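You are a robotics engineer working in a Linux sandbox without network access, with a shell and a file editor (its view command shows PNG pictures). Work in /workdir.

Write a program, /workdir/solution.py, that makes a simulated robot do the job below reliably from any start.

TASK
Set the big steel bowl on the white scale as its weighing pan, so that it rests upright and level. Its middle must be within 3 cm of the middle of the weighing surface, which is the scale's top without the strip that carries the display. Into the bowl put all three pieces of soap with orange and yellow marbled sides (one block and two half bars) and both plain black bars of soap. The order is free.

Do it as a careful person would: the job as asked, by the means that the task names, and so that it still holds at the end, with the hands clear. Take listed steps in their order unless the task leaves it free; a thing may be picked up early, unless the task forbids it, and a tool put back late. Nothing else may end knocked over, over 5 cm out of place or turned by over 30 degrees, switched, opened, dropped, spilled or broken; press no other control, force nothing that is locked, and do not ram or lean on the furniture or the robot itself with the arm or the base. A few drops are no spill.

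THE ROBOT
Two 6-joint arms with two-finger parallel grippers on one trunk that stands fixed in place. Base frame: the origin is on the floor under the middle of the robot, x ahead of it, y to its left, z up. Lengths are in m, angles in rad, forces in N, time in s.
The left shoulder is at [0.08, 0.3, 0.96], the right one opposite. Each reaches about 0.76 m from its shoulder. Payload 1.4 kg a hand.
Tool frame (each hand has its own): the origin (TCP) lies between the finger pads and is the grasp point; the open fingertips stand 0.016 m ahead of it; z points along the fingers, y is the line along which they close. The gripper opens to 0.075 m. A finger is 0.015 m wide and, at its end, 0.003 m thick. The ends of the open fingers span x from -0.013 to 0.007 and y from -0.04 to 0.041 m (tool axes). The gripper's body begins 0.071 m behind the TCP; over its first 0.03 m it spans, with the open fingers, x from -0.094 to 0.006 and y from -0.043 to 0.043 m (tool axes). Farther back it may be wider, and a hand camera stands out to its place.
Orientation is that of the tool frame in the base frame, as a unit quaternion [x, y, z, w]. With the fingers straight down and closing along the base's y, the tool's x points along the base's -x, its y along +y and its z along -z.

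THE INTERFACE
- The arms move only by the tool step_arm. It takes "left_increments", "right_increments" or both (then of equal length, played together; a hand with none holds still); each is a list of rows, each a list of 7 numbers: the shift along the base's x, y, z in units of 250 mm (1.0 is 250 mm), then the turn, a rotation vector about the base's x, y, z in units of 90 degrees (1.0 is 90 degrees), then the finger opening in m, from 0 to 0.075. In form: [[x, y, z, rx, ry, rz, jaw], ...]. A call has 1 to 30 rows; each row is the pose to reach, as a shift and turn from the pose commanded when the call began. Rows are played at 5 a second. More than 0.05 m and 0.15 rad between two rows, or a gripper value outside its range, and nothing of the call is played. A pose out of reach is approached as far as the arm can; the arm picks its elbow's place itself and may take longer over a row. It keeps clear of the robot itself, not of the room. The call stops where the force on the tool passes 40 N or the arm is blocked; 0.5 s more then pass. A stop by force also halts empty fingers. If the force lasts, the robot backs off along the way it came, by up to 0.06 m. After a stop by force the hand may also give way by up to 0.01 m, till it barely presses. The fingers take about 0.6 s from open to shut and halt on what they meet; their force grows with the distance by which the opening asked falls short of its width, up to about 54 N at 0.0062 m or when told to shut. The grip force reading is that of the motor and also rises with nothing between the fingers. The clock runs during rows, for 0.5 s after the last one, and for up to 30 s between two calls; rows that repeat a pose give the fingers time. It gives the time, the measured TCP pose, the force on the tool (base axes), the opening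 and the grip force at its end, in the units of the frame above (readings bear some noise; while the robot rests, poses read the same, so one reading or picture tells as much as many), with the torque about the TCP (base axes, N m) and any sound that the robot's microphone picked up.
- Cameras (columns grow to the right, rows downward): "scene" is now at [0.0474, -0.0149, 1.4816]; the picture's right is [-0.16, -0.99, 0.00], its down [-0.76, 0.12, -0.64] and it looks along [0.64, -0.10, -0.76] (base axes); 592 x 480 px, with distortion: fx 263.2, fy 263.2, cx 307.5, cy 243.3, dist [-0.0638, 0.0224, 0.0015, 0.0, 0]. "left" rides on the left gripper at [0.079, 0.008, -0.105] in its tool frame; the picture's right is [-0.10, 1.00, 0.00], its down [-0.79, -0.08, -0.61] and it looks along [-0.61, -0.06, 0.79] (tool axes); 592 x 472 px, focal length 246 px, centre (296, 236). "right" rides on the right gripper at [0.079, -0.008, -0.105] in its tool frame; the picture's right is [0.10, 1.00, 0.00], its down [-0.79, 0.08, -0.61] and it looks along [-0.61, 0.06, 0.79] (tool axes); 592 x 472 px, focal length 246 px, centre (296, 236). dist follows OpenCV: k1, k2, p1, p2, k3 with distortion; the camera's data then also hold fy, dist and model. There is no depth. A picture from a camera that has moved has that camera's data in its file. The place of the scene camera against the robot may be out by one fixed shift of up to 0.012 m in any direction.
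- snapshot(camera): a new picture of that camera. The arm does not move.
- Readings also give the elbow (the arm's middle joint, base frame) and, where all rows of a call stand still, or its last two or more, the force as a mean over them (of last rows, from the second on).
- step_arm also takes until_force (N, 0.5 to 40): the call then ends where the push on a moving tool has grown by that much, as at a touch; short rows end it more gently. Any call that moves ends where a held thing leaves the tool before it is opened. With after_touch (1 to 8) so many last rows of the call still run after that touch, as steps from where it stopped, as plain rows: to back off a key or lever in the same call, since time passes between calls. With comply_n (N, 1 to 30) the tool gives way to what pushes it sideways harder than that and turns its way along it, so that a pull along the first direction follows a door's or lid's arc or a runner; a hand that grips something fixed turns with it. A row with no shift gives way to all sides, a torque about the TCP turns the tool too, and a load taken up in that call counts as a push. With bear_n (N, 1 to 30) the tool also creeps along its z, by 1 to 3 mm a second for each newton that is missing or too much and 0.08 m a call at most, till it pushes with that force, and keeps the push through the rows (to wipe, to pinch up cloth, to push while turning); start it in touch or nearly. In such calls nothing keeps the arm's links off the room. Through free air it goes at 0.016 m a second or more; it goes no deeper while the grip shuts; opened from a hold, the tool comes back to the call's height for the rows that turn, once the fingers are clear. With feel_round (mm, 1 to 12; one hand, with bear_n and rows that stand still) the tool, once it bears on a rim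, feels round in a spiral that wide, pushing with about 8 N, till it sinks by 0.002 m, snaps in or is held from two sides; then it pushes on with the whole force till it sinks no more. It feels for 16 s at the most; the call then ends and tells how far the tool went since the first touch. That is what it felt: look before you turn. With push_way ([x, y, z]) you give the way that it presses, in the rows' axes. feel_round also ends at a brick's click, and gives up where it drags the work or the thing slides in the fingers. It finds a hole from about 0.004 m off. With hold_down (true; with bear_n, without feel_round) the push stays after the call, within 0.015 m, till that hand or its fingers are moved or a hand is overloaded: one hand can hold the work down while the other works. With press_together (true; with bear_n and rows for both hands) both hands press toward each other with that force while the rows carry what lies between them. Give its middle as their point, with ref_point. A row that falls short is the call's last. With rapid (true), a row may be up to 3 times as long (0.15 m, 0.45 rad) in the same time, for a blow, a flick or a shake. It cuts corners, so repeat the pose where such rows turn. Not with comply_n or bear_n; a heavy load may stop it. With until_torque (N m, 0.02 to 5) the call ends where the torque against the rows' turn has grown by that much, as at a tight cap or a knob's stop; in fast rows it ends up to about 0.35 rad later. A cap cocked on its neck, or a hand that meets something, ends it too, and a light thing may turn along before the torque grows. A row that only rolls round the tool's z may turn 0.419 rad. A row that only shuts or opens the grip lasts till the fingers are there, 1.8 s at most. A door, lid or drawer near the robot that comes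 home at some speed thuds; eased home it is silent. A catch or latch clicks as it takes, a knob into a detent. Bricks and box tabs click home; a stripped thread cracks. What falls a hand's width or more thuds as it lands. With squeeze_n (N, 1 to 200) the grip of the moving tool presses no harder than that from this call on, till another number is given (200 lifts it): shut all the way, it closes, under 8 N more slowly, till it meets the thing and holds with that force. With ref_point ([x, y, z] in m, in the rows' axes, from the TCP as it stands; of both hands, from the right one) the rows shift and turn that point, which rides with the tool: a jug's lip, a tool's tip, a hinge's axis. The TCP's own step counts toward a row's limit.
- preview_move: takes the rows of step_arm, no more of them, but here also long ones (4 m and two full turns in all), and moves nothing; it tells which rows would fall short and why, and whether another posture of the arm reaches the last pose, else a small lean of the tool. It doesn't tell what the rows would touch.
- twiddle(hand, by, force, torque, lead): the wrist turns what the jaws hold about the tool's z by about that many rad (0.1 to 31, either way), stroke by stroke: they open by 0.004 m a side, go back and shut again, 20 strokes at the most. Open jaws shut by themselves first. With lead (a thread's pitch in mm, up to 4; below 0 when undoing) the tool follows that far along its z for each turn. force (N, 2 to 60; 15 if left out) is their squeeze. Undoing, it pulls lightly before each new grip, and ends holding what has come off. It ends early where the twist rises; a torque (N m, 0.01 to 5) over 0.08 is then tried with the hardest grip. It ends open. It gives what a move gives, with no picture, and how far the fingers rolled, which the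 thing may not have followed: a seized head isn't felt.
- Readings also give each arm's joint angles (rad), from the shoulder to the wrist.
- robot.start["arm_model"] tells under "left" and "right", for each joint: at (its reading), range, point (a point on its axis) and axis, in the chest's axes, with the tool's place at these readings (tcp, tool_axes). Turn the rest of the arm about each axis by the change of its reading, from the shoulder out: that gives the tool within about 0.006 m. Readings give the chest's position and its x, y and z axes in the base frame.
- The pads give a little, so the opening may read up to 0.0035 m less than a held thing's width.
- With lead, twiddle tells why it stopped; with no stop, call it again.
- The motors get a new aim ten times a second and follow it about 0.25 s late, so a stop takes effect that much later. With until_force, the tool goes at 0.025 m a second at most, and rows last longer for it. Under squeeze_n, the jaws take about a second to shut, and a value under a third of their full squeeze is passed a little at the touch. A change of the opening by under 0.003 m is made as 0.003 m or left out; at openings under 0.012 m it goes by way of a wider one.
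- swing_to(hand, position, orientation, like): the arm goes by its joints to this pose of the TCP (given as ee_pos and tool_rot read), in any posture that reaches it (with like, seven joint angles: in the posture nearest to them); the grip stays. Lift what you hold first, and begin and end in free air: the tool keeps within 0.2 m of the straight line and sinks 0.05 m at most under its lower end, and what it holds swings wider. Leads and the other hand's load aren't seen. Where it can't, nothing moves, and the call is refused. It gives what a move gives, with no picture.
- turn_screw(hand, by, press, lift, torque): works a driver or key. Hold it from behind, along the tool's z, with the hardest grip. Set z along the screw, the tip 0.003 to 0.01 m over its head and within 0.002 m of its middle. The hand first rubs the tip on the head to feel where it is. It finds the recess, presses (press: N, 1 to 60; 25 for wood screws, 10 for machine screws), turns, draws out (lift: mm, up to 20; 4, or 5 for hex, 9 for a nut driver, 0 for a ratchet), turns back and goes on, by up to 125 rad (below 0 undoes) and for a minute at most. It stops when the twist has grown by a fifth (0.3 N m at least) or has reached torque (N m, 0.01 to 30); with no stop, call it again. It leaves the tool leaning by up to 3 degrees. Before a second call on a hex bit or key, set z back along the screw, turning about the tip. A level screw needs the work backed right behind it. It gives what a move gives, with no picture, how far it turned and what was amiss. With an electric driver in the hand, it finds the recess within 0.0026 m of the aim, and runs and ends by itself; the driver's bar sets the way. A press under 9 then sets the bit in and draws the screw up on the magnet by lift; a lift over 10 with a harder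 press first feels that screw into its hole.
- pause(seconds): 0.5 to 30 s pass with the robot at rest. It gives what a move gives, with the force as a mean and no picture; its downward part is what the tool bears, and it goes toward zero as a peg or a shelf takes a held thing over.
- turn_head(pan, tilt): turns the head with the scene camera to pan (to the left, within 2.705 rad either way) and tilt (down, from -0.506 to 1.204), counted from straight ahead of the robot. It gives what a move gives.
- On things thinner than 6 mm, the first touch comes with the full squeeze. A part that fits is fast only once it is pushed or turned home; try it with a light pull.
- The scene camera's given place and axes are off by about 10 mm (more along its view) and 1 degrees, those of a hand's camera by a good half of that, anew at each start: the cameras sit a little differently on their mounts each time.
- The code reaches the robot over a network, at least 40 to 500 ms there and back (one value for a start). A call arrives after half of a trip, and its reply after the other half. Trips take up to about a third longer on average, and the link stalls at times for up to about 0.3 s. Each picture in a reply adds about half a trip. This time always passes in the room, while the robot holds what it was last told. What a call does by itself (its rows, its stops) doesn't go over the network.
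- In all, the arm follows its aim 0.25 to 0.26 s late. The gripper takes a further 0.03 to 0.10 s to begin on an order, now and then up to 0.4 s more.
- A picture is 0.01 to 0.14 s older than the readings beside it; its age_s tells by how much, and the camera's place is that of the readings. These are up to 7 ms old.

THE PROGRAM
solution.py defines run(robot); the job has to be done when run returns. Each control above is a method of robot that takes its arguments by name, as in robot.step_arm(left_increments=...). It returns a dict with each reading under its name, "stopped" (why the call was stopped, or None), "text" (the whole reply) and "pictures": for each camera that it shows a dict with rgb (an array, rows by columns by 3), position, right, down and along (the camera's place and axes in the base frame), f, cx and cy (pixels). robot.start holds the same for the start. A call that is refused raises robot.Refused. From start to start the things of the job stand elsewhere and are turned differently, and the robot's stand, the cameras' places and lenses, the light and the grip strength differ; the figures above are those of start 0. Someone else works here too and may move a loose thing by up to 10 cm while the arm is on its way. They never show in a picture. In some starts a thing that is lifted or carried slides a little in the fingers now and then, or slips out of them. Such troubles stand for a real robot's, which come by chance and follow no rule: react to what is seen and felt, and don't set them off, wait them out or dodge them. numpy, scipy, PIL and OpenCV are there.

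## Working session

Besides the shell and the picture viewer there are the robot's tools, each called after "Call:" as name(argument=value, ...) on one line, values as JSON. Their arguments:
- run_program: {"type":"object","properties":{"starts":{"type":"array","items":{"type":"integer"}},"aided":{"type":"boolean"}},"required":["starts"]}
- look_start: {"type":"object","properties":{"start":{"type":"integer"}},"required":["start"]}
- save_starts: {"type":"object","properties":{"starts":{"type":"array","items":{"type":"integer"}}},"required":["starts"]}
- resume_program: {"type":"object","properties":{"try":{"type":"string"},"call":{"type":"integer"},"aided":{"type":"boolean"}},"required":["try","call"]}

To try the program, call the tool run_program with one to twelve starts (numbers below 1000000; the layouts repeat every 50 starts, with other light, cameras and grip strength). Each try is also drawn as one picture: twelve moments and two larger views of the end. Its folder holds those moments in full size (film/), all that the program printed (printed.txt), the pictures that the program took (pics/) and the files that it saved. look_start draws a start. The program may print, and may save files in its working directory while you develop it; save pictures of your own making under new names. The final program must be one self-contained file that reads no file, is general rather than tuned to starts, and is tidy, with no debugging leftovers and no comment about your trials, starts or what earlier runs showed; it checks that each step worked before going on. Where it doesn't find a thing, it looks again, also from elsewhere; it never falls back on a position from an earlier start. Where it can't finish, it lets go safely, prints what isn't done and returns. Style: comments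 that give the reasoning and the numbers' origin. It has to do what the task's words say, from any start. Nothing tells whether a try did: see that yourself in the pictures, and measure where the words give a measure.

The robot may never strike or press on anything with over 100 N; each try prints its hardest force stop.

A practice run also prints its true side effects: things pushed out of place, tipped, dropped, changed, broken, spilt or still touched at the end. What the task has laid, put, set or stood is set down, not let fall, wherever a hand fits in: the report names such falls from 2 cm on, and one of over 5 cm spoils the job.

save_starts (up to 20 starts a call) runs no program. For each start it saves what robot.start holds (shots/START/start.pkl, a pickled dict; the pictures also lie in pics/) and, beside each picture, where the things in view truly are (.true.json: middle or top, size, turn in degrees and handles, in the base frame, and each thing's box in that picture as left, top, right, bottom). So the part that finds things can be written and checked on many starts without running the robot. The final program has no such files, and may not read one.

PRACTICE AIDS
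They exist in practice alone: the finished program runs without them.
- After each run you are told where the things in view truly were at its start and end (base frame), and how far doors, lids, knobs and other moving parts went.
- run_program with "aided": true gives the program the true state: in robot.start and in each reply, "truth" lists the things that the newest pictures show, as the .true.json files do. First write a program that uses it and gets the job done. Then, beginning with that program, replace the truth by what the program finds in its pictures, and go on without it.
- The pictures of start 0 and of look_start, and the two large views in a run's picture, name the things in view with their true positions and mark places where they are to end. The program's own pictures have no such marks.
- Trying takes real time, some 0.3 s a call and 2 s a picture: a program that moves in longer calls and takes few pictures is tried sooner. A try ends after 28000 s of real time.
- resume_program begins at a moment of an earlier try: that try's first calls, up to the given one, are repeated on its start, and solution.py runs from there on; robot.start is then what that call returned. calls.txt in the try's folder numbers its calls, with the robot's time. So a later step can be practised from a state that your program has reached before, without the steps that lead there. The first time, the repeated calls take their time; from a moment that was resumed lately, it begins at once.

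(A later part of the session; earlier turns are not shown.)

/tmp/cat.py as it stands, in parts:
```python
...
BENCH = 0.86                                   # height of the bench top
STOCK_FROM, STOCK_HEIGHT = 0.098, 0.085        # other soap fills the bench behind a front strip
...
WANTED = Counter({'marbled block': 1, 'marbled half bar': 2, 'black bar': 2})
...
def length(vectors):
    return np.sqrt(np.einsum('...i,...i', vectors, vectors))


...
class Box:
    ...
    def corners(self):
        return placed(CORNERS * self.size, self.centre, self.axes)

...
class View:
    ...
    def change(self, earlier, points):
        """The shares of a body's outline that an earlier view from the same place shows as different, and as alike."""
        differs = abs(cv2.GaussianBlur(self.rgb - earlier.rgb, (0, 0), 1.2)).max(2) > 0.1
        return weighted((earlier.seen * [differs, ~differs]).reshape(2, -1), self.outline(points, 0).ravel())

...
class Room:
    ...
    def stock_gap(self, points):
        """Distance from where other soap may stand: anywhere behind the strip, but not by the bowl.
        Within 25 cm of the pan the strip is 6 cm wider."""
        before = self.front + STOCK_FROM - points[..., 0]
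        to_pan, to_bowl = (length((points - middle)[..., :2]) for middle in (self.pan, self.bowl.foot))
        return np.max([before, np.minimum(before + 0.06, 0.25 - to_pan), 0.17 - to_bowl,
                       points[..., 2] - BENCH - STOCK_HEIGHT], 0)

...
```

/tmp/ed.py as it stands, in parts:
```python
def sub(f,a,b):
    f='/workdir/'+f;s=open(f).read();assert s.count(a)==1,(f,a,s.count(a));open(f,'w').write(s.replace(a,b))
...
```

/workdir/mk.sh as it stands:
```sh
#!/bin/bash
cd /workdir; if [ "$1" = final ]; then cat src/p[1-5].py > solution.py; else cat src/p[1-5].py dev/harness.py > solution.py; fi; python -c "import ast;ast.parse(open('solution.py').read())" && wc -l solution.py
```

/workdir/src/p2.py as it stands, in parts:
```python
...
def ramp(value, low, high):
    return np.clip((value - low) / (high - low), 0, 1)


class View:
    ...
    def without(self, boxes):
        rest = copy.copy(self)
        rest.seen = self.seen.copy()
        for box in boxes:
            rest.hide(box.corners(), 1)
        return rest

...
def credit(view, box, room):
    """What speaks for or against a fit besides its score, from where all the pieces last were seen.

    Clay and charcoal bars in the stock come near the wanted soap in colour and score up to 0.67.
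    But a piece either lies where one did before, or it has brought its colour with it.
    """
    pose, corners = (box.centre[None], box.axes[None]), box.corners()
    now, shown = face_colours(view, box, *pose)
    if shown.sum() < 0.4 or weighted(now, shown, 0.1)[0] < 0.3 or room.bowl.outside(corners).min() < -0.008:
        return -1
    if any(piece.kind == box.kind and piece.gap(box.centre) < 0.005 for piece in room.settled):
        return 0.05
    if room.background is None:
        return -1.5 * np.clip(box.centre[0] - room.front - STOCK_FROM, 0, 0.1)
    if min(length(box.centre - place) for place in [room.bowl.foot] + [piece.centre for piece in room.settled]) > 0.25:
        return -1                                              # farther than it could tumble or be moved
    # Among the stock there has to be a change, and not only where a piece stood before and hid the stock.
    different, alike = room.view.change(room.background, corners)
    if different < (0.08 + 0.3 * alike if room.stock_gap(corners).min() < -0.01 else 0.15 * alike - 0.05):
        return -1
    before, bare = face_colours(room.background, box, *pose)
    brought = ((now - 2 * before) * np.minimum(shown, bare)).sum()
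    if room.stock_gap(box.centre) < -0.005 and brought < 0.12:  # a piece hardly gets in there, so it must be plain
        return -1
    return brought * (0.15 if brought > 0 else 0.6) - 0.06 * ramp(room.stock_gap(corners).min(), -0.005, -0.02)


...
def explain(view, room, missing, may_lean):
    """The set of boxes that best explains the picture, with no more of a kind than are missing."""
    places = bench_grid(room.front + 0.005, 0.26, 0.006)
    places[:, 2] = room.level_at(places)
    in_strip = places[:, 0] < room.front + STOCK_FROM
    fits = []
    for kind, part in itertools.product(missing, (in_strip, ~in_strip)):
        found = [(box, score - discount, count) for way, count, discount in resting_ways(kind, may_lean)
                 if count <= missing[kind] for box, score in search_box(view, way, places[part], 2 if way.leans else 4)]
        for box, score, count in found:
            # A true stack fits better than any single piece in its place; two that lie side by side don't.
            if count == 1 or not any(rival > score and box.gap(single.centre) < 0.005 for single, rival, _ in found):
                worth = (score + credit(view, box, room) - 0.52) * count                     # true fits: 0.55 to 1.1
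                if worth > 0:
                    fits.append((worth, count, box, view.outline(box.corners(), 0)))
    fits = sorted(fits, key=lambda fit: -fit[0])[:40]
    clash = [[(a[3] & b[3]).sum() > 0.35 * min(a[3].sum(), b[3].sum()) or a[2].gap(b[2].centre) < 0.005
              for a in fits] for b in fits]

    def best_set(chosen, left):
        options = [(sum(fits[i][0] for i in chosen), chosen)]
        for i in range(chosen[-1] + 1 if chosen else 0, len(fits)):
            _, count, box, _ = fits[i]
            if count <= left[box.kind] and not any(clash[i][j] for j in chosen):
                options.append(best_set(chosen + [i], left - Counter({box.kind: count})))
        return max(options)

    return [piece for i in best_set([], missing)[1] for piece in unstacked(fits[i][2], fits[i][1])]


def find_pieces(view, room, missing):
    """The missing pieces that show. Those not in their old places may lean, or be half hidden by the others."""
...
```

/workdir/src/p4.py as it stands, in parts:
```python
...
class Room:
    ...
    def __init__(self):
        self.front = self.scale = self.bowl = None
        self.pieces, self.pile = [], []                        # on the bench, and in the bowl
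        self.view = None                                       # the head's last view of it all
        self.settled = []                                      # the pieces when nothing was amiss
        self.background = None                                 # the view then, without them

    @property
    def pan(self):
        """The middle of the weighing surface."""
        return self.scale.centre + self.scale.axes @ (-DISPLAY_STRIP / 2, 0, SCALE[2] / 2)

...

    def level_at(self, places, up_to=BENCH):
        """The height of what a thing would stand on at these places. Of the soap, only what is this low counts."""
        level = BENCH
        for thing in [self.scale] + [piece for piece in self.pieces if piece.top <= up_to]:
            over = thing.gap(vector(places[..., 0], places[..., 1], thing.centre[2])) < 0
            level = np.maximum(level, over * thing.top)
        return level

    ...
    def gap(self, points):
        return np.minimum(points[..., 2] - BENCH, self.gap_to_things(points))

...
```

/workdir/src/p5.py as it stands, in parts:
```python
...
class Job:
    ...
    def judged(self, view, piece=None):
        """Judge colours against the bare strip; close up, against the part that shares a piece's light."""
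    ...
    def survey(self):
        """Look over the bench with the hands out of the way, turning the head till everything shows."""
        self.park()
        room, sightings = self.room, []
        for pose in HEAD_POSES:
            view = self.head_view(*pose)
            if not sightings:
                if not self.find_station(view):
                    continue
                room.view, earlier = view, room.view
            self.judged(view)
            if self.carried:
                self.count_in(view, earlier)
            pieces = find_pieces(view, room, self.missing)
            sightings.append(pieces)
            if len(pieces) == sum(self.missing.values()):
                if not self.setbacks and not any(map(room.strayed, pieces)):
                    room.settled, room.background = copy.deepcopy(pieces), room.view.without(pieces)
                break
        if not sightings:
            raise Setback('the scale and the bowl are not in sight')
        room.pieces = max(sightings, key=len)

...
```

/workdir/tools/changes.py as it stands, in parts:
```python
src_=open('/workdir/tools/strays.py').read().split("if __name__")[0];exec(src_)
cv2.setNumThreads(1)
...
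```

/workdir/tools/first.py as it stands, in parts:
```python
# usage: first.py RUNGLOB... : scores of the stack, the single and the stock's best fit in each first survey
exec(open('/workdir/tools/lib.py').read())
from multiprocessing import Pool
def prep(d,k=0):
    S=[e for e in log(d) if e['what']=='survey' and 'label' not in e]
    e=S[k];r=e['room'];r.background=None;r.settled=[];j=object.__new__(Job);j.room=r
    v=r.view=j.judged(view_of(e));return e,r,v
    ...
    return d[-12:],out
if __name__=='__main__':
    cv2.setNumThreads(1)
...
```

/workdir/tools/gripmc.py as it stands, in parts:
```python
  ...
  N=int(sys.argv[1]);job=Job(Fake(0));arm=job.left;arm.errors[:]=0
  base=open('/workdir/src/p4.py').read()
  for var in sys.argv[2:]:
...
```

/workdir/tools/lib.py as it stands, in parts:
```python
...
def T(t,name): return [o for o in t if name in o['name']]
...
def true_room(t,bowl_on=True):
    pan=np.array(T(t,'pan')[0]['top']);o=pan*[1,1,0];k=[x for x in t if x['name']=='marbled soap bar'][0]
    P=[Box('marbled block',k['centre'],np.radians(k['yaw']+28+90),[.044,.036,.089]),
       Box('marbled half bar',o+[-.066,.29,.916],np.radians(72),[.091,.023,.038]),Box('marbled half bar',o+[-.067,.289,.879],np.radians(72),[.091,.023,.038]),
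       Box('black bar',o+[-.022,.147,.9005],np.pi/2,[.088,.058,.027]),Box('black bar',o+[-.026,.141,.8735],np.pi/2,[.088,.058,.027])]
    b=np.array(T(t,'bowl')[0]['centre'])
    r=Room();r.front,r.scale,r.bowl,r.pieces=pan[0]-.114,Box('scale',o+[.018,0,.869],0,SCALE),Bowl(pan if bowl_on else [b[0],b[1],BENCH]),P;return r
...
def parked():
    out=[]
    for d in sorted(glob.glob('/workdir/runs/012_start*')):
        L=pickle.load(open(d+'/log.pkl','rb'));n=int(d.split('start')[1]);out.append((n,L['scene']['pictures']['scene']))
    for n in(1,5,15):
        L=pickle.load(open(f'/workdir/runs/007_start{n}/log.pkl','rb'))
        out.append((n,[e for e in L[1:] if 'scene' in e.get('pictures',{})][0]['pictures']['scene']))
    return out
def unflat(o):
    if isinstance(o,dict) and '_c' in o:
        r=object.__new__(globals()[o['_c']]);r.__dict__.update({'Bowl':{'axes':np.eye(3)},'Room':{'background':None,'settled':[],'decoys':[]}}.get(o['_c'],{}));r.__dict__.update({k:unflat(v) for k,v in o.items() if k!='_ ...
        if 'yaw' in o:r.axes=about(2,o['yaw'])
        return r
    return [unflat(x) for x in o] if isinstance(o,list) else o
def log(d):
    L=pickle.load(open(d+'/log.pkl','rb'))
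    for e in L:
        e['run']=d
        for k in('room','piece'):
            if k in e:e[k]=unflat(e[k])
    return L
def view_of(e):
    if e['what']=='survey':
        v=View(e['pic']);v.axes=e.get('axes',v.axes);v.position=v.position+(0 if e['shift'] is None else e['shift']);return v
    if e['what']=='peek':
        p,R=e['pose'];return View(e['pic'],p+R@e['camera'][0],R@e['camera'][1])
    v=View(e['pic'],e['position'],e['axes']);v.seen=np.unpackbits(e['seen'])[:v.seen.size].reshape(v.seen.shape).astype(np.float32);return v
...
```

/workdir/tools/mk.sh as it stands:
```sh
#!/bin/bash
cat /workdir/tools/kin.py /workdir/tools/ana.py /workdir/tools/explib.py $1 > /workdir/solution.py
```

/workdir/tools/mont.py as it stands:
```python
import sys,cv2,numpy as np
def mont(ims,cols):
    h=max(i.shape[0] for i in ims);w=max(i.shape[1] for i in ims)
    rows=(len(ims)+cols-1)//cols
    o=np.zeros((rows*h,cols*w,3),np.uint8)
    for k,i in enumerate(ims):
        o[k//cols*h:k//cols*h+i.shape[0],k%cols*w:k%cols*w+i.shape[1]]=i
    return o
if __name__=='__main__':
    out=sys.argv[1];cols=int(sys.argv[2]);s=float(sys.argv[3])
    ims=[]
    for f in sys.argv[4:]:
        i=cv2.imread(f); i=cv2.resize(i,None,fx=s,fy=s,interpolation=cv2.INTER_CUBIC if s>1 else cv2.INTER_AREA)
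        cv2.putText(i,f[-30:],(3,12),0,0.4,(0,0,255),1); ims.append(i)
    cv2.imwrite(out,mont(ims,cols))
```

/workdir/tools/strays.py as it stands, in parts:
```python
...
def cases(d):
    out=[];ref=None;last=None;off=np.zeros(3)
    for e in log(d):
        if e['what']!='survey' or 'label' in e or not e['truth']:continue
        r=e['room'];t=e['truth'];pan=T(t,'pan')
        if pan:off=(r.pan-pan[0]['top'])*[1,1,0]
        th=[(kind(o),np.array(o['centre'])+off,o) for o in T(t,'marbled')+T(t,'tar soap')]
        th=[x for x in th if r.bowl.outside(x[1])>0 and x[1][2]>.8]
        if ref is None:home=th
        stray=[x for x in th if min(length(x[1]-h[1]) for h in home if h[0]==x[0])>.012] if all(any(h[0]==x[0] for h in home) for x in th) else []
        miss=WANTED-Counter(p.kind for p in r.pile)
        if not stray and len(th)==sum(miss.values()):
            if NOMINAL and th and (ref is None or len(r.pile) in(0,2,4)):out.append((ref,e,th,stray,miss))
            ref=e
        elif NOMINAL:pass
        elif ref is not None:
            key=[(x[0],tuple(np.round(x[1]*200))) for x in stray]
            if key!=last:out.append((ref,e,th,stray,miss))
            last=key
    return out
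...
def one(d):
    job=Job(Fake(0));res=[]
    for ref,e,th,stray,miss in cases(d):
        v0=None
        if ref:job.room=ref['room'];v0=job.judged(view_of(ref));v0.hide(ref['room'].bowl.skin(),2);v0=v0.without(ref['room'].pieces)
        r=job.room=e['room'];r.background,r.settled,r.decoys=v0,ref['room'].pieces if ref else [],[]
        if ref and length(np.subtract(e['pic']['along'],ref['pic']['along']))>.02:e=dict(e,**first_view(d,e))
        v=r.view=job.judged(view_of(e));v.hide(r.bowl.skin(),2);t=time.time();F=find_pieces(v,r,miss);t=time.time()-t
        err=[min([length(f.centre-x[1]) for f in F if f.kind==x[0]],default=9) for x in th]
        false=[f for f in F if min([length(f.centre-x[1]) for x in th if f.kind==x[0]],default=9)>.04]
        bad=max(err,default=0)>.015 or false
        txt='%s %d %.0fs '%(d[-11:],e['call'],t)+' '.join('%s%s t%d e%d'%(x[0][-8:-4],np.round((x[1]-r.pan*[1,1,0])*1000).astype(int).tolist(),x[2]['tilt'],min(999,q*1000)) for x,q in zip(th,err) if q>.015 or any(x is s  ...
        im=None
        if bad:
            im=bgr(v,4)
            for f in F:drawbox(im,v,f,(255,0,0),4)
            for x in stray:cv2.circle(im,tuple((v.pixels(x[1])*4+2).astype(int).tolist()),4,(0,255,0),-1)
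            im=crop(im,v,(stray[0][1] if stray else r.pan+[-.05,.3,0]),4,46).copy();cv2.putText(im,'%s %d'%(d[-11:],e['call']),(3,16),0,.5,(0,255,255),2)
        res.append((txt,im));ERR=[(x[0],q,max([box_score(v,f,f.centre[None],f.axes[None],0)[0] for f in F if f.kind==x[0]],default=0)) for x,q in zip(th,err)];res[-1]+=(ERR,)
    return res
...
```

```bash
cd /workdir && cat > tools/calm.py <<'EOF'
# usage: calm.py RUNGLOB... : change in the stack's outline between successive surveys, and where the pieces stand at first
exec(open('/workdir/tools/lib.py').read())
from multiprocessing import Pool
def one(d):
    try:S=[e for e in log(d) if e['what']=='survey' and 'label' not in e]
    except Exception:return None
    if not S:return None
    r0=S[0]['room'];gaps=[r0.stock_gap(p.centre) for p in r0.pieces]
    out=[];prev=None
    for e in S:
        r=e['room'];v=view_of(e)
        if length(np.subtract(e['pic']['along'],S[0]['pic']['along']))>.02:continue
        for kind in('marbled half bar','black bar'):
            P=[p for p in r0.pieces if p.kind==kind]
            if len(P)<2 or prev is None or not e['truth']:continue
            C=np.vstack([p.corners() for p in P])
            def state(e):
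                t=T(e['truth'],'half' if 'half' in kind else 'tar soap');return np.array(sorted([o['centre'] for o in t if length(np.subtract(o['centre'],P[0].centre)[:2])<.06 and o['centre'][2]<.93],key=lambda c:c[2]))
            a,b=state(prev[1]),state(e)
            if len(a)==2 and abs(a[1][2]-a[0][2])>.02:
                same=len(b)==2 and abs(a-b).max()<.003
                out.append((d[-12:],e['call'],kind,same,v.change(prev[0],C)[0]))
        prev=v,e
    return min(gaps,default=1),out,d[-12:]
if __name__=='__main__':
    cv2.setNumThreads(1)
    with Pool(2) as p:R=[x for x in p.map(one,[d for g in sys.argv[1:] for d in sorted(glob.glob('/workdir/runs/'+g))],1) if x]
    print('stock gap of centres',sorted((round(float(r[0]),3),r[2]) for r in R)[:8])
    O=[o for r in R for o in r[1]]
    for kind in('marbled half bar','black bar'):
        for same in(True,False):
            c=[o[4] for o in O if o[2]==kind and o[3]==same];print(kind,same,len(c),np.percentile(c,[0,2,10,50,90,98,100]))
    print([o for o in O if '041' in o[0]])
EOF
time python tools/calm.py '041_*' '03[0-9]_*'
```

```text
stock gap of centres [(-0.023, '033_start100'), (-0.002, '/041_start45'), (0.018, '037_start110'), (0.031, '034_start100'), (0.039, '/032_start89'), (0.04, '035_start105'), (0.042, '/031_start74'), (0.043, '/032_start86')]
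marbled half bar True 133 [0.    0.    0.    0.    0.002 0.027 0.074]
marbled half bar False 64 [0.03  0.123 0.341 0.475 0.55  0.753 0.856]
black bar True 279 [0.    0.    0.    0.    0.16  0.208 0.226]
black bar False 62 [0.114 0.143 0.412 0.552 0.637 0.667 0.674]
[('/041_start45', 39, 'marbled half bar', np.True_, np.float64(0.0)), ('/041_start45', 39, 'black bar', np.True_, np.float64(0.16010165184243944)), ('/041_start45', 87, 'marbled half bar', np.False_, np.float64(0.3240740740740739)), ('/041_start45', 87, 'black bar', np.True_, np.float64(0.0)), ('/041_start45', 137, 'marbled half bar', False, np.float64(0.29320987654320974)), ('/041_start45', 137, 'black bar', np.True_, np.float64(0.0)), ('/041_start45', 148, 'black bar', np.True_, np.float64(0.0)), ('/041_start45', 159, 'black bar', np.True_, np.float64(0.0)), ('/041_start45', 209, 'black bar', False, np.float64(0.6302414231257933))]
real	0m17.191s
user	0m30.734s
sys	0m1.937s
```

```bash
cd /workdir && cat > /tmp/q.py <<'EOF'
exec(open('/workdir/tools/lib.py').read())
for d in('033_start100','037_start110','034_start100'):
    S=[e for e in log('/workdir/runs/'+d) if e['what']=='survey' and 'label' not in e]
    e=S[0];r=e['room'];print(d,e['call'],r.front,r.pan,[(p.kind,p.centre,round(r.stock_gap(p.centre),3)) for p in r.pieces]);print([(o['name'],o['centre']) for o in e['truth']])
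X=[]
for f in glob.glob('/workdir/shots/*/pics/000_scene.true.json'):
    t=json.load(open(f));t=t if isinstance(t,list) else t['things']
    p=T(t,'pan');b=[o for o in t if o['name']=='marbled soap bar']
    if p and b:X.append(np.subtract(b[0]['centre'],p[0]['top']))
print(len(X),np.percentile(X,[0,10,50,90,100],axis=0))
EOF
python /tmp/q.py; cat dev/harness.py
```

```text
033_start100 106 0.4900000000000002 [0.761 0.701 0.878] [('black bar', array([0.579, 0.052, 0.873]), np.float64(0.039)), ('black bar', array([0.611, 0.147, 0.873]), np.float64(-0.023))]
[('steel mixing bowl', [0.603, -0.076, 0.94]), ('marbled soap half bar', [0.587, -0.098, 0.903]), ('marbled soap half bar', [0.629, -0.043, 0.917]), ('marbled soap bar', [0.603, -0.069, 0.901]), ('tar soap bar', [0.602, 0.136, 0.891]), ('tar soap bar', [0.586, 0.061, 0.873]), ('clay soap bar', [0.608, 0.364, 0.893]), ('clay soap bar', [0.63, 0.364, 0.893])]
037_start110 2 0.4700000000000002 [ 0.584 -0.125  0.878] [('black bar', array([0.562, 0.006, 0.873]), np.float64(0.066)), ('black bar', array([0.58 , 0.107, 0.873]), np.float64(0.018))]
[('steel mixing bowl', [0.604, -0.123, 0.94]), ('marbled soap half bar', [0.616, -0.078, 0.91]), ('marbled soap half bar', [0.602, -0.118, 0.929]), ('marbled soap bar', [0.603, -0.122, 0.898]), ('tar soap bar', [0.591, 0.093, 0.889]), ('tar soap bar', [0.586, 0.011, 0.873]), ('clay soap bar', [0.608, 0.314, 0.893]), ('clay soap bar', [0.63, 0.314, 0.893])]
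034_start100 2 0.4880000000000002 [ 0.604 -0.066  0.878] [('black bar', array([0.581, 0.066, 0.873]), np.float64(0.065)), ('black bar', array([0.601, 0.154, 0.889]), np.float64(0.031))]
[('steel mixing bowl', [0.603, -0.076, 0.94]), ('marbled soap half bar', [0.587, -0.098, 0.903]), ('marbled soap half bar', [0.629, -0.043, 0.917]), ('marbled soap bar', [0.603, -0.069, 0.901]), ('tar soap bar', [0.602, 0.136, 0.891]), ('tar soap bar', [0.586, 0.061, 0.873]), ('clay soap bar', [0.608, 0.364, 0.893]), ('clay soap bar', [0.63, 0.364, 0.893])]
40 [[-0.088  0.381  0.026]
 [-0.087  0.391  0.026]
 [-0.074  0.423  0.026]
 [-0.065  0.458  0.026]
 [-0.059  0.519  0.026]]


# ---- development harness (not part of the final program)
import pickle, time as _time, traceback as _tb
np.set_printoptions(precision=3, suppress=True, linewidth=200)
LOG = []; ST = dict(calls=0, truth=None, t=0)
def P(*a):
    print('[%d|%.0f]' % (ST['calls'], ST['t']), *a, file=DBG); DBG.flush()
DBG = open('debug.txt', 'w')
def yaw(p): return np.arctan2(p.axes[1, 0], p.axes[0, 0])
def mm(v): return np.round(np.array(v) * 1000).astype(int)
def dg(v): return np.round(np.degrees(v), 1)
class Spy:
    def __init__(s, r): s.r = r; s.start = r.start; s.Refused = r.Refused; ST['truth'] = r.start.get('truth')
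    def __getattr__(s, name):
        def call(**k):
            a = getattr(s.r, name)(**k); ST['calls'] += 1; ST['t'] = a.get('time', ST['t'])
            if name == 'snapshot':
                ST['truth'] = a.get('truth'); ST['pic'] = list(a['pictures'].values())[0]
            extra = [l for l in a['text'].split('\n') if name != 'snapshot' and l.strip() and not any(k in l for k in ('ee_pos','tool_rot','ft_force','wrist_torque','gripper_width','grasp_force','joint angles','elbow','chest','head pan','joints allow','time:','mean force','stops so far'))]
            if extra or a.get('stopped'): P('   !!', a.get('stopped'), [l.split('can: ')[-1] for l in extra])
            return a
        return call
def tru(*names):
    return [(o['name'][:14], mm(o.get('centre', o.get('top'))).tolist(), o.get('yaw'), o.get('tilt')) for o in ST['truth'] or [] if any(n in o['name'] for n in names)]
def wrap(owner, name, before=None, after=None):
    f = getattr(owner, name) if owner else globals()[name]
    def g(*a, **k):
        c = before(*a, **k) if before else None
        r = f(*a, **k)
        if after: after(r, c, *a, **k)
        return r
    if owner: setattr(owner, name, g)
    else: globals()[name] = g
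def pose_txt(p, R):
    z = R[:, 2]; return 'p%s head %.0f tilt %.0f bank %.0f' % (mm(p), np.degrees(np.arctan2(-R[1, 0] + z[1], -R[0, 0] + z[0])), np.degrees(np.arccos(-z[2])), np.degrees(np.arcsin(R[2, 1])))
def snap(x):
    r = x[0] if isinstance(x, tuple) else x
    v, w, r.background, r.view = r.background, r.view, None, None
    try: return copy.deepcopy(x)
    finally: r.background, r.view = v, w
def _survey(r, c, j):
    R = j.room
    P('SURVEY', *(['pan', mm(R.pan), 'yaw', dg(yaw(R.scale)), 'front', mm(R.front - R.pan[0])] if ST['calls'] < 10 else []), 'pile', len(R.pile), 'bowl', mm(R.bowl.foot - R.pan), ' '.join('%s%s%d/%d' % (p.kind[-8:].strip()[:4], mm(p.centre - R.pan * (1, 1, 0)).tolist(), int(np.degrees(yaw(p)) % 180), int(p.size[2] * 1000)) + 'L' * int(p.leans) for p in R.pieces).replace(', ', ','))
    if ST['truth'] and (ST['calls'] < 10 or j.setbacks or not j.missing or not R.pile): P('   truth', ' '.join('%s%s%s' % (o[0][:3] + o[0][-1], o[1], (int(o[2]), o[3])) for o in tru('bowl', 'pan', 'marbled', 'tar')).replace(', ', ','))
    LOG.append(dict(what='survey', pic=ST['pic'], truth=ST['truth'], room=snap(R), shift=j.camera_shift, axes=ST['axes'], call=ST['calls']))
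wrap(Job, 'survey', after=_survey)
wrap(Job, 'head_view', after=lambda v, c, *a: ST.update(axes=v.axes))
def _st(r, c, j, view):
    if j.right.holding or not r:
        P('   station', r, j.room.bowl and j.room.scale and mm(j.room.bowl.foot - j.room.pan), 'goal', j.room.scale and mm(j.bowl_goal().foot - j.room.pan), tru('bowl')); LOG.append(dict(what='survey', label='held' if r else 'lost', pic=ST['pic'], truth=ST['truth'], room=snap(j.room), shift=j.camera_shift, axes=ST['axes'], call=ST['calls']))
wrap(Job, 'find_station', after=_st)
def _look(v, c, arm, *a):
    ST['look'] = dict(pic=ST['pic'], truth=ST['truth'], position=v.position, axes=v.axes, seen=np.packbits(v.seen > 0), pose=arm.pose, reading=arm.reading, call=ST['calls'], fits=[], load=arm.load, width=arm.width)
wrap(Arm, 'look', after=_look); wrap(Arm, 'look', after=lambda *a: ST.update(looks=ST.get('looks', [])[-1:] + [ST['look']]))
def _loc(r, c, arm, pivot, score, *a):
    way = dict(zip(score.__code__.co_freevars, (x.cell_contents for x in score.__closure__))).get('way')
    ST['look']['fits'].append((pivot, *r, way and (r[1] @ way.axes, way.size)))
wrap(Arm, 'locate', after=_loc)
def _pre(j, arm, piece=None): return snap((j.room, piece))
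def _sight(name):
    f = getattr(Job, name)
    def g(j, arm, *a, **k):
        c = snap((j.room, a[0] if a else None))
        try: return f(j, arm, *a, **k)
        finally: P('  ', name[6:], ' '.join('%.2f%s%d' % (x[1], mm(x[3]), round(dg(np.arctan2(x[2][1, 0], x[2][0, 0])))) + ('/%d' % dg(np.arccos(x[4][0][2, 2])) if x[4] and x[4][0][2, 2] < .9999 else '') for x in (ST['look']['fits'][:1] + sorted(ST['look']['fits'][1:], key=lambda x: -x[1])[:2])), 'err', mm(arm.pose[0] - arm.reading[0]), dg(turn_between(arm.reading[1], arm.pose[1]))); LOG.append(dict(ST['look'], what=name, room=c[0], piece=c[1], arm=arm.name))
    setattr(Job, name, g)
_sight('sight_bowl'); _sight('sight_piece')
_ff = fit_fallen
def fit_fallen(views, piece, room):
    c = snap((room, piece)); r = _ff(views, piece, room); b = r[0]
    P('STUDY', '%.2f' % r[1], mm(b.centre - room.pan * (1, 1, 0)), 'abs', mm(b.centre), 'size', mm(b.size), 'yaw', int(np.degrees(yaw(b)) % 180), 'tilt', dg(np.arccos(min(1, b.axes[2, 2]))), 'shift', mm(r[2]), 'true', sorted(tru('marbled', 'tar'), key=lambda o: length(np.array(o[1]) / 1000 - b.centre))[:1])
    LOG.append(dict(what='study', looks=ST['looks'][-2:], room=c[0], piece=c[1], call=ST['calls'], found=flat(copy.deepcopy(b)), score=r[1], shift=r[2], truth=ST['truth']))
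    return r
wrap(None, 'plan_transfer', after=lambda g, c, arm, room, piece, *a: P('GRIP', piece.kind, 'rel', mm(g.position - piece.centre), pose_txt(g.position, g.axes), 'w', mm(g.width), mm(g.opening), 'at', mm(piece.centre - room.pan * (1, 1, 0)), int(np.degrees(yaw(piece)) % 180), dg(np.arccos(min(1, piece.axes[2, 2]))), 'back', g.back, 'cost %.3f' % g.cost))
wrap(Job, 'lay', before=lambda *a: ST.update(lay=1), after=lambda *a: ST.update(lay=0))
def _lay(l, c, arm, room, load, *a):
    if len(arm.load): P('LAY', pose_txt(l.position - room.bowl.foot, l.axes), 'mid', mm(l.position + l.axes @ load.mean(0) - room.bowl.foot), 'back', l.back, 'cost %.3f' % l.cost); ST['layplan'] = l
wrap(None, 'plan_lay', after=_lay)
wrap(None, 'plan_look', after=lambda r, c, arm, room, piece, h: P('LOOK', round(h, 1), pose_txt(r[0] - piece.centre, r[1]), mm((piece.centre - r[0] - r[1] @ arm.camera_at) @ r[1] @ arm.camera_axes)))
wrap(None, 'plan_carry', after=lambda r, c, *a: P('CARRY', dg(r)))
def _move(r, c, arm, p, R, *a, **k):
    MOVES.append(([length(p - q) for q in ST.pop('mv')], length(p - c), arm.holding, a[:1] == (0.01,) and len(a) == 1))
    if arm.holding and abs(arm.width - arm.held_width) > 0.003: P('   width', mm(arm.width))
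    if length(p - arm.pose[0]) > 0.005: P('   move miss', mm(p - arm.pose[0]), 'lead', mm(arm.aim[0] - arm.reading[0]), 'slack', mm(arm.slack(p, R)))
MOVES = []; PLAYS = []
wrap(Arm, 'move', before=lambda arm, *a, **k: (ST.update(mv=[]), arm.pose[0])[1], after=_move)
def _play(r, c, arm, *a, **k):
    if 'trace' in ST: ST['trace'].append((arm.reading[0], arm.aim[0]))
    PLAYS.append((arm.side, joints_for(arm.side, *arm.aim)[0], joints_for(arm.side, *arm.reading)[0], arm.holding, 'trace' in ST, ST['calls'], arm.aim[0] - arm.reading[0]))
    if 'mv' in ST: ST['mv'].append(arm.pose[0])
wrap(Arm, 'play', after=_play)
def _feel(r, c, arm, way, *a, **k):
    T, C = np.array(ST.pop('trace')).transpose(1, 0, 2); lag = (C - T) @ way; l = ST.get('layplan')
    P('   feel', mm(r), 'lags', ' '.join(map(str, mm(lag[1:] - lag[0]))), 'side', mm((T[-1] - T[0]) - way * ((T[-1] - T[0]) @ way)), *(['above plan', mm((arm.pose[0] - l.position) @ l.back), 'range', mm(a[0] - FEEL_FROM)] if ST.get('lay') else []))
wrap(Arm, 'feel', before=lambda arm, *a, **k: ST.update(trace=[(arm.reading[0], arm.aim[0])]), after=_feel)
def peek(arm, label):
    if PEEK:
        arm.robot.snapshot(camera=arm.name); LOG.append(dict(what='peek', label=label, pic=ST['pic'], truth=ST['truth'], pose=arm.pose, call=ST['calls'], load=arm.load, camera=(arm.camera_at, arm.camera_axes), width=arm.width))
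        if ST['truth']:
            near = sorted(tru('marbled', 'tar') if arm.name == 'left' else tru('bowl'), key=lambda o: length(np.array(o[1]) / 1000 - arm.pose[0]))[:1]
            bowl = tru('bowl'); rel = np.array(bowl[0][1]) - (0, 0, 62) if bowl and label != 'took' and arm.name == 'left' else 0
            mid = arm.pose[0] + arm.pose[1] @ arm.load.mean(0) if arm.holding else None
            P('   peek', label, *[(o[0][:3], (np.array(o[1]) - rel).tolist(), *o[2:]) for o in near], *(['believed', mm(mid - ST['job'].room.bowl.foot), 'bowl', bowl[0][1:]] if label == 'release' and bowl and arm.name == 'left' else []))
wrap(Arm, 'take', after=lambda r, c, arm, *a: (P('   took', mm(arm.width)), peek(arm, 'took')))
wrap(Arm, 'let_go', before=lambda arm, *a: peek(arm, 'release'), after=lambda r, c, arm, *a: peek(arm, 'released'))
DROP = 0
SLIDE = 0
def _slide(arm, points, width):
    if SLIDE and width == 0.014: p, R = arm.pose; arm.move(p - SLIDE * R[:, 2] / -R[2, 2], R)
wrap(Arm, 'take', before=_slide)
RESUME = None
_play0 = Arm.play; _rng = np.random.default_rng()
def _dropplay(arm, poses, *a, **k):
    d = ST.get('drop')
    if d is not None and arm.holding and arm.name == 'left' and length(poses[-1][0] - arm.aim[0]) > 0.03:
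        if d >= 1: ST['drop'] = 0.12 + (d - 1) * .4
        if d < 1 or len(poses) > 1:
            d = ST.pop('drop')
            _play0(arm, poses[:max(1, int(len(poses) * d))] if len(poses) > 1 else [(arm.aim[0] + (.7 + .3 * d) * (poses[0][0] - arm.aim[0]), arm.aim[1])], *a, **k)
            P('DROP at', mm(placed(arm.load, *arm.pose).mean(0) - ST['job'].room.pan * (1, 1, 0)))
            arm.opening = arm.width + 0.01; _play0(arm, [arm.aim], hold=4); arm.opening = 0; _play0(arm, [arm.aim], hold=4)
            return
    return _play0(arm, poses, *a, **k)
Arm.play = _dropplay
def _arm_drop(r, c, arm, *a):
    ST.pop('drop', 0)
    if arm.name == 'left' and not ST['job'].setbacks and _rng.random() < DROP: ST['drop'] = _rng.random() + (_rng.random() < .8)
wrap(Arm, 'take', after=_arm_drop)
wrap(None, 'plan_lift', after=lambda r, c, arm, room, grip: P('   lift', mm(r[0] - grip.position), 'from edge', mm((r[0] + r[1] @ arm.load.mean(0))[0] - room.front)))
_step = Job.step
def step(j):
    ST['job'] = j
    try: return _step(j)
    except Exception as e:
        P('SETBACK', e, [f.name for f in _tb.extract_tb(e.__traceback__) if f.name not in ('g', 'step')], [mm(a.pose[0]).tolist() for a in j.arms]); ST.pop('trace', 0); ST['lay'] = 0; raise
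Job.step = step
_run = run
def run(robot):
    global PEEK
    PEEK = bool(robot.start.get('truth')); t0 = _time.process_time()
    spy = Spy(robot)
    if RESUME is not None:
        r = robot.step_arm(left_increments=[[0] * 6 + [OPEN]] * 5, right_increments=[[0] * 6 + [OPEN]] * 5)
        spy.start = dict(r, pictures={c: robot.snapshot(camera=c)['pictures'][c] for c in ('left', 'right')}); PEEK = True
        import base64, zlib
        S = pickle.loads(zlib.decompress(base64.b64decode(RESUME)))
        def unflat(o):
            if isinstance(o, dict) and '_c' in o:
                r = object.__new__(globals()[o['_c']]); r.__dict__.update({k: unflat(v) for k, v in o.items() if k != '_c'}); return r
            return [unflat(x) for x in o] if isinstance(o, list) else o
        def fill(r, c, j, robot):
            j.room = unflat(S['room']); j.camera_shift = S['shift']; j.setbacks = 1
            v = View(S['pic']); v.axes, v.position = S['axes'], v.position + S['shift']; j.judged(v)
            j.room.background = v.without(j.room.settled)
        wrap(Job, '__init__', after=fill)
    try: _run(spy)
    finally:
        P('END cpu %.0f' % (_time.process_time() - t0))
        for e in LOG:
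            for k in ('room', 'piece'):
                if e.get(k) is not None: e[k] = flat(e[k])
        pickle.dump(LOG, open('log.pkl', 'wb')); pickle.dump((MOVES, PLAYS), open('moves.pkl', 'wb'))
def flat(o):
    if isinstance(o, (Room, Box, Bowl)): return {'_c': type(o).__name__, **{k: flat(v) for k, v in o.__dict__.items()}}
    return [flat(x) for x in o] if isinstance(o, list) else o
```

```bash
cd /workdir && cat > /tmp/e.py <<'EOF'
exec(open('/tmp/ed.py').read())
sub('src/p2.py','''    if room.background is None:
        return -1.5 * np.clip(box.centre[0] - room.front - STOCK_FROM, 0, 0.1)
''','''    if room.background is None:                                # untouched, the pieces stand 4 cm clear of the stock
        return -0.3 * ramp(room.stock_gap(box.centre), 0.02, 0)
''')
sub('src/p2.py','''            # A true stack fits better than any single piece in its place; two that lie side by side don't.
            if count == 1 or not any(rival > score and box.gap(single.centre) < 0.005 for single, rival, _ in found):
''','''            # A true stack fits better than any single piece in its place; two that lie side by side don't.
            # But glare on its top may cost it that lead, so one that is undisturbed is given 0.1.
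            rivals = [rival for single, rival, _ in found if count > 1 and box.gap(single.centre) < 0.005]
            if not rivals or max(rivals) <= score + 0.1 * room.undisturbed(box):
''')
sub('src/p4.py','''        self.background = None                                 # the view then, without them
''','''        self.settled_view = self.background = None             # the view then, with and without them
''')
sub('src/p4.py','''    def level_at(self, places, up_to=BENCH):''','''    def undisturbed(self, box):
        """Whether a box's place looks as it did when nothing was amiss; taking a piece off changes a third of it."""
        return self.settled_view is None or self.view.change(self.settled_view, box.corners())[0] < 0.1

    def level_at(self, places, up_to=BENCH):''')
sub('src/p5.py','''                    room.settled, room.background = copy.deepcopy(pieces), room.view.without(pieces)
''','''                    room.settled, room.settled_view = copy.deepcopy(pieces), room.view
                    room.background = room.view.without(pieces)
''')
sub('dev/harness.py','''    v, w, r.background, r.view = r.background, r.view, None, None
    try: return copy.deepcopy(x)
    finally: r.background, r.view = v, w''','''    v, w, u, r.background, r.view, r.settled_view = r.background, r.view, r.settled_view, None, None, None
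    try: return copy.deepcopy(x)
    finally: r.background, r.view, r.settled_view = v, w, u''')
sub('dev/harness.py','j.room.background = v.without(j.room.settled)','j.room.background = v.without(j.room.settled); j.room.settled_view = v')
sub('tools/lib.py',"'Room':{'background':None,","'Room':{'settled_view':None,'background':None,")
sub('tools/strays.py',"v0=None\n","v0=v00=None\n")
sub('tools/strays.py',"v0=job.judged(view_of(ref));","v0=job.judged(view_of(ref));v00=view_of(ref);")
sub('tools/strays.py',"r=job.room=e['room'];","r=job.room=e['room'];r.settled_view=v00;")
EOF
python /tmp/e.py && cat > tools/firstfit.py <<'EOF'
# usage: firstfit.py RUNGLOB... : replays find_pieces on the first survey and compares it with the truth
exec(open('/workdir/tools/first.py').read().split("def one")[0])
def kind(o): return 'black bar' if 'tar' in o['name'] else 'marbled half bar' if 'half' in o['name'] else 'marbled block'
def one(d):
    try:e,r,v=prep(d)
    except Exception as x:return None
    if r.pile or not e['truth'] or e['call']>20:return None
    r.pieces=[];t=e['truth'];pan=T(t,'pan');off=(r.pan-pan[0]['top'])*[1,1,0] if pan else 0
    F=find_pieces(v,r,WANTED);th=[(kind(o),np.array(o['centre'])+off) for o in T(t,'marbled')+T(t,'tar soap')]
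    err=[min([length(f.centre-x[1]) for f in F if f.kind==x[0]],default=9) for x in th]
    return d[-12:],len(F),len(th),round(1000*max(err))
if __name__=='__main__':
    cv2.setNumThreads(1)
    with Pool(2) as p:R=[x for x in p.map(one,[d for g in sys.argv[1:] for d in sorted(glob.glob('/workdir/runs/'+g))],1) if x]
    print(len(R),np.percentile([r[3] for r in R],[50,90,100]));print([r for r in R if r[1]!=5 or r[3]>14 or '041' in r[0]])
EOF
time python tools/firstfit.py '041_*' '03[0-9]_*' '029_*'
```

```text
71 [ 6.  9. 17.]
[('/041_start45', 5, 5, 4), ('/029_start66', 5, 5, 17)]
real	8m41.661s
user	17m10.952s
sys	0m1.690s
```

```bash
cd /workdir && ./mk.sh
```

```text
1901 solution.py
```

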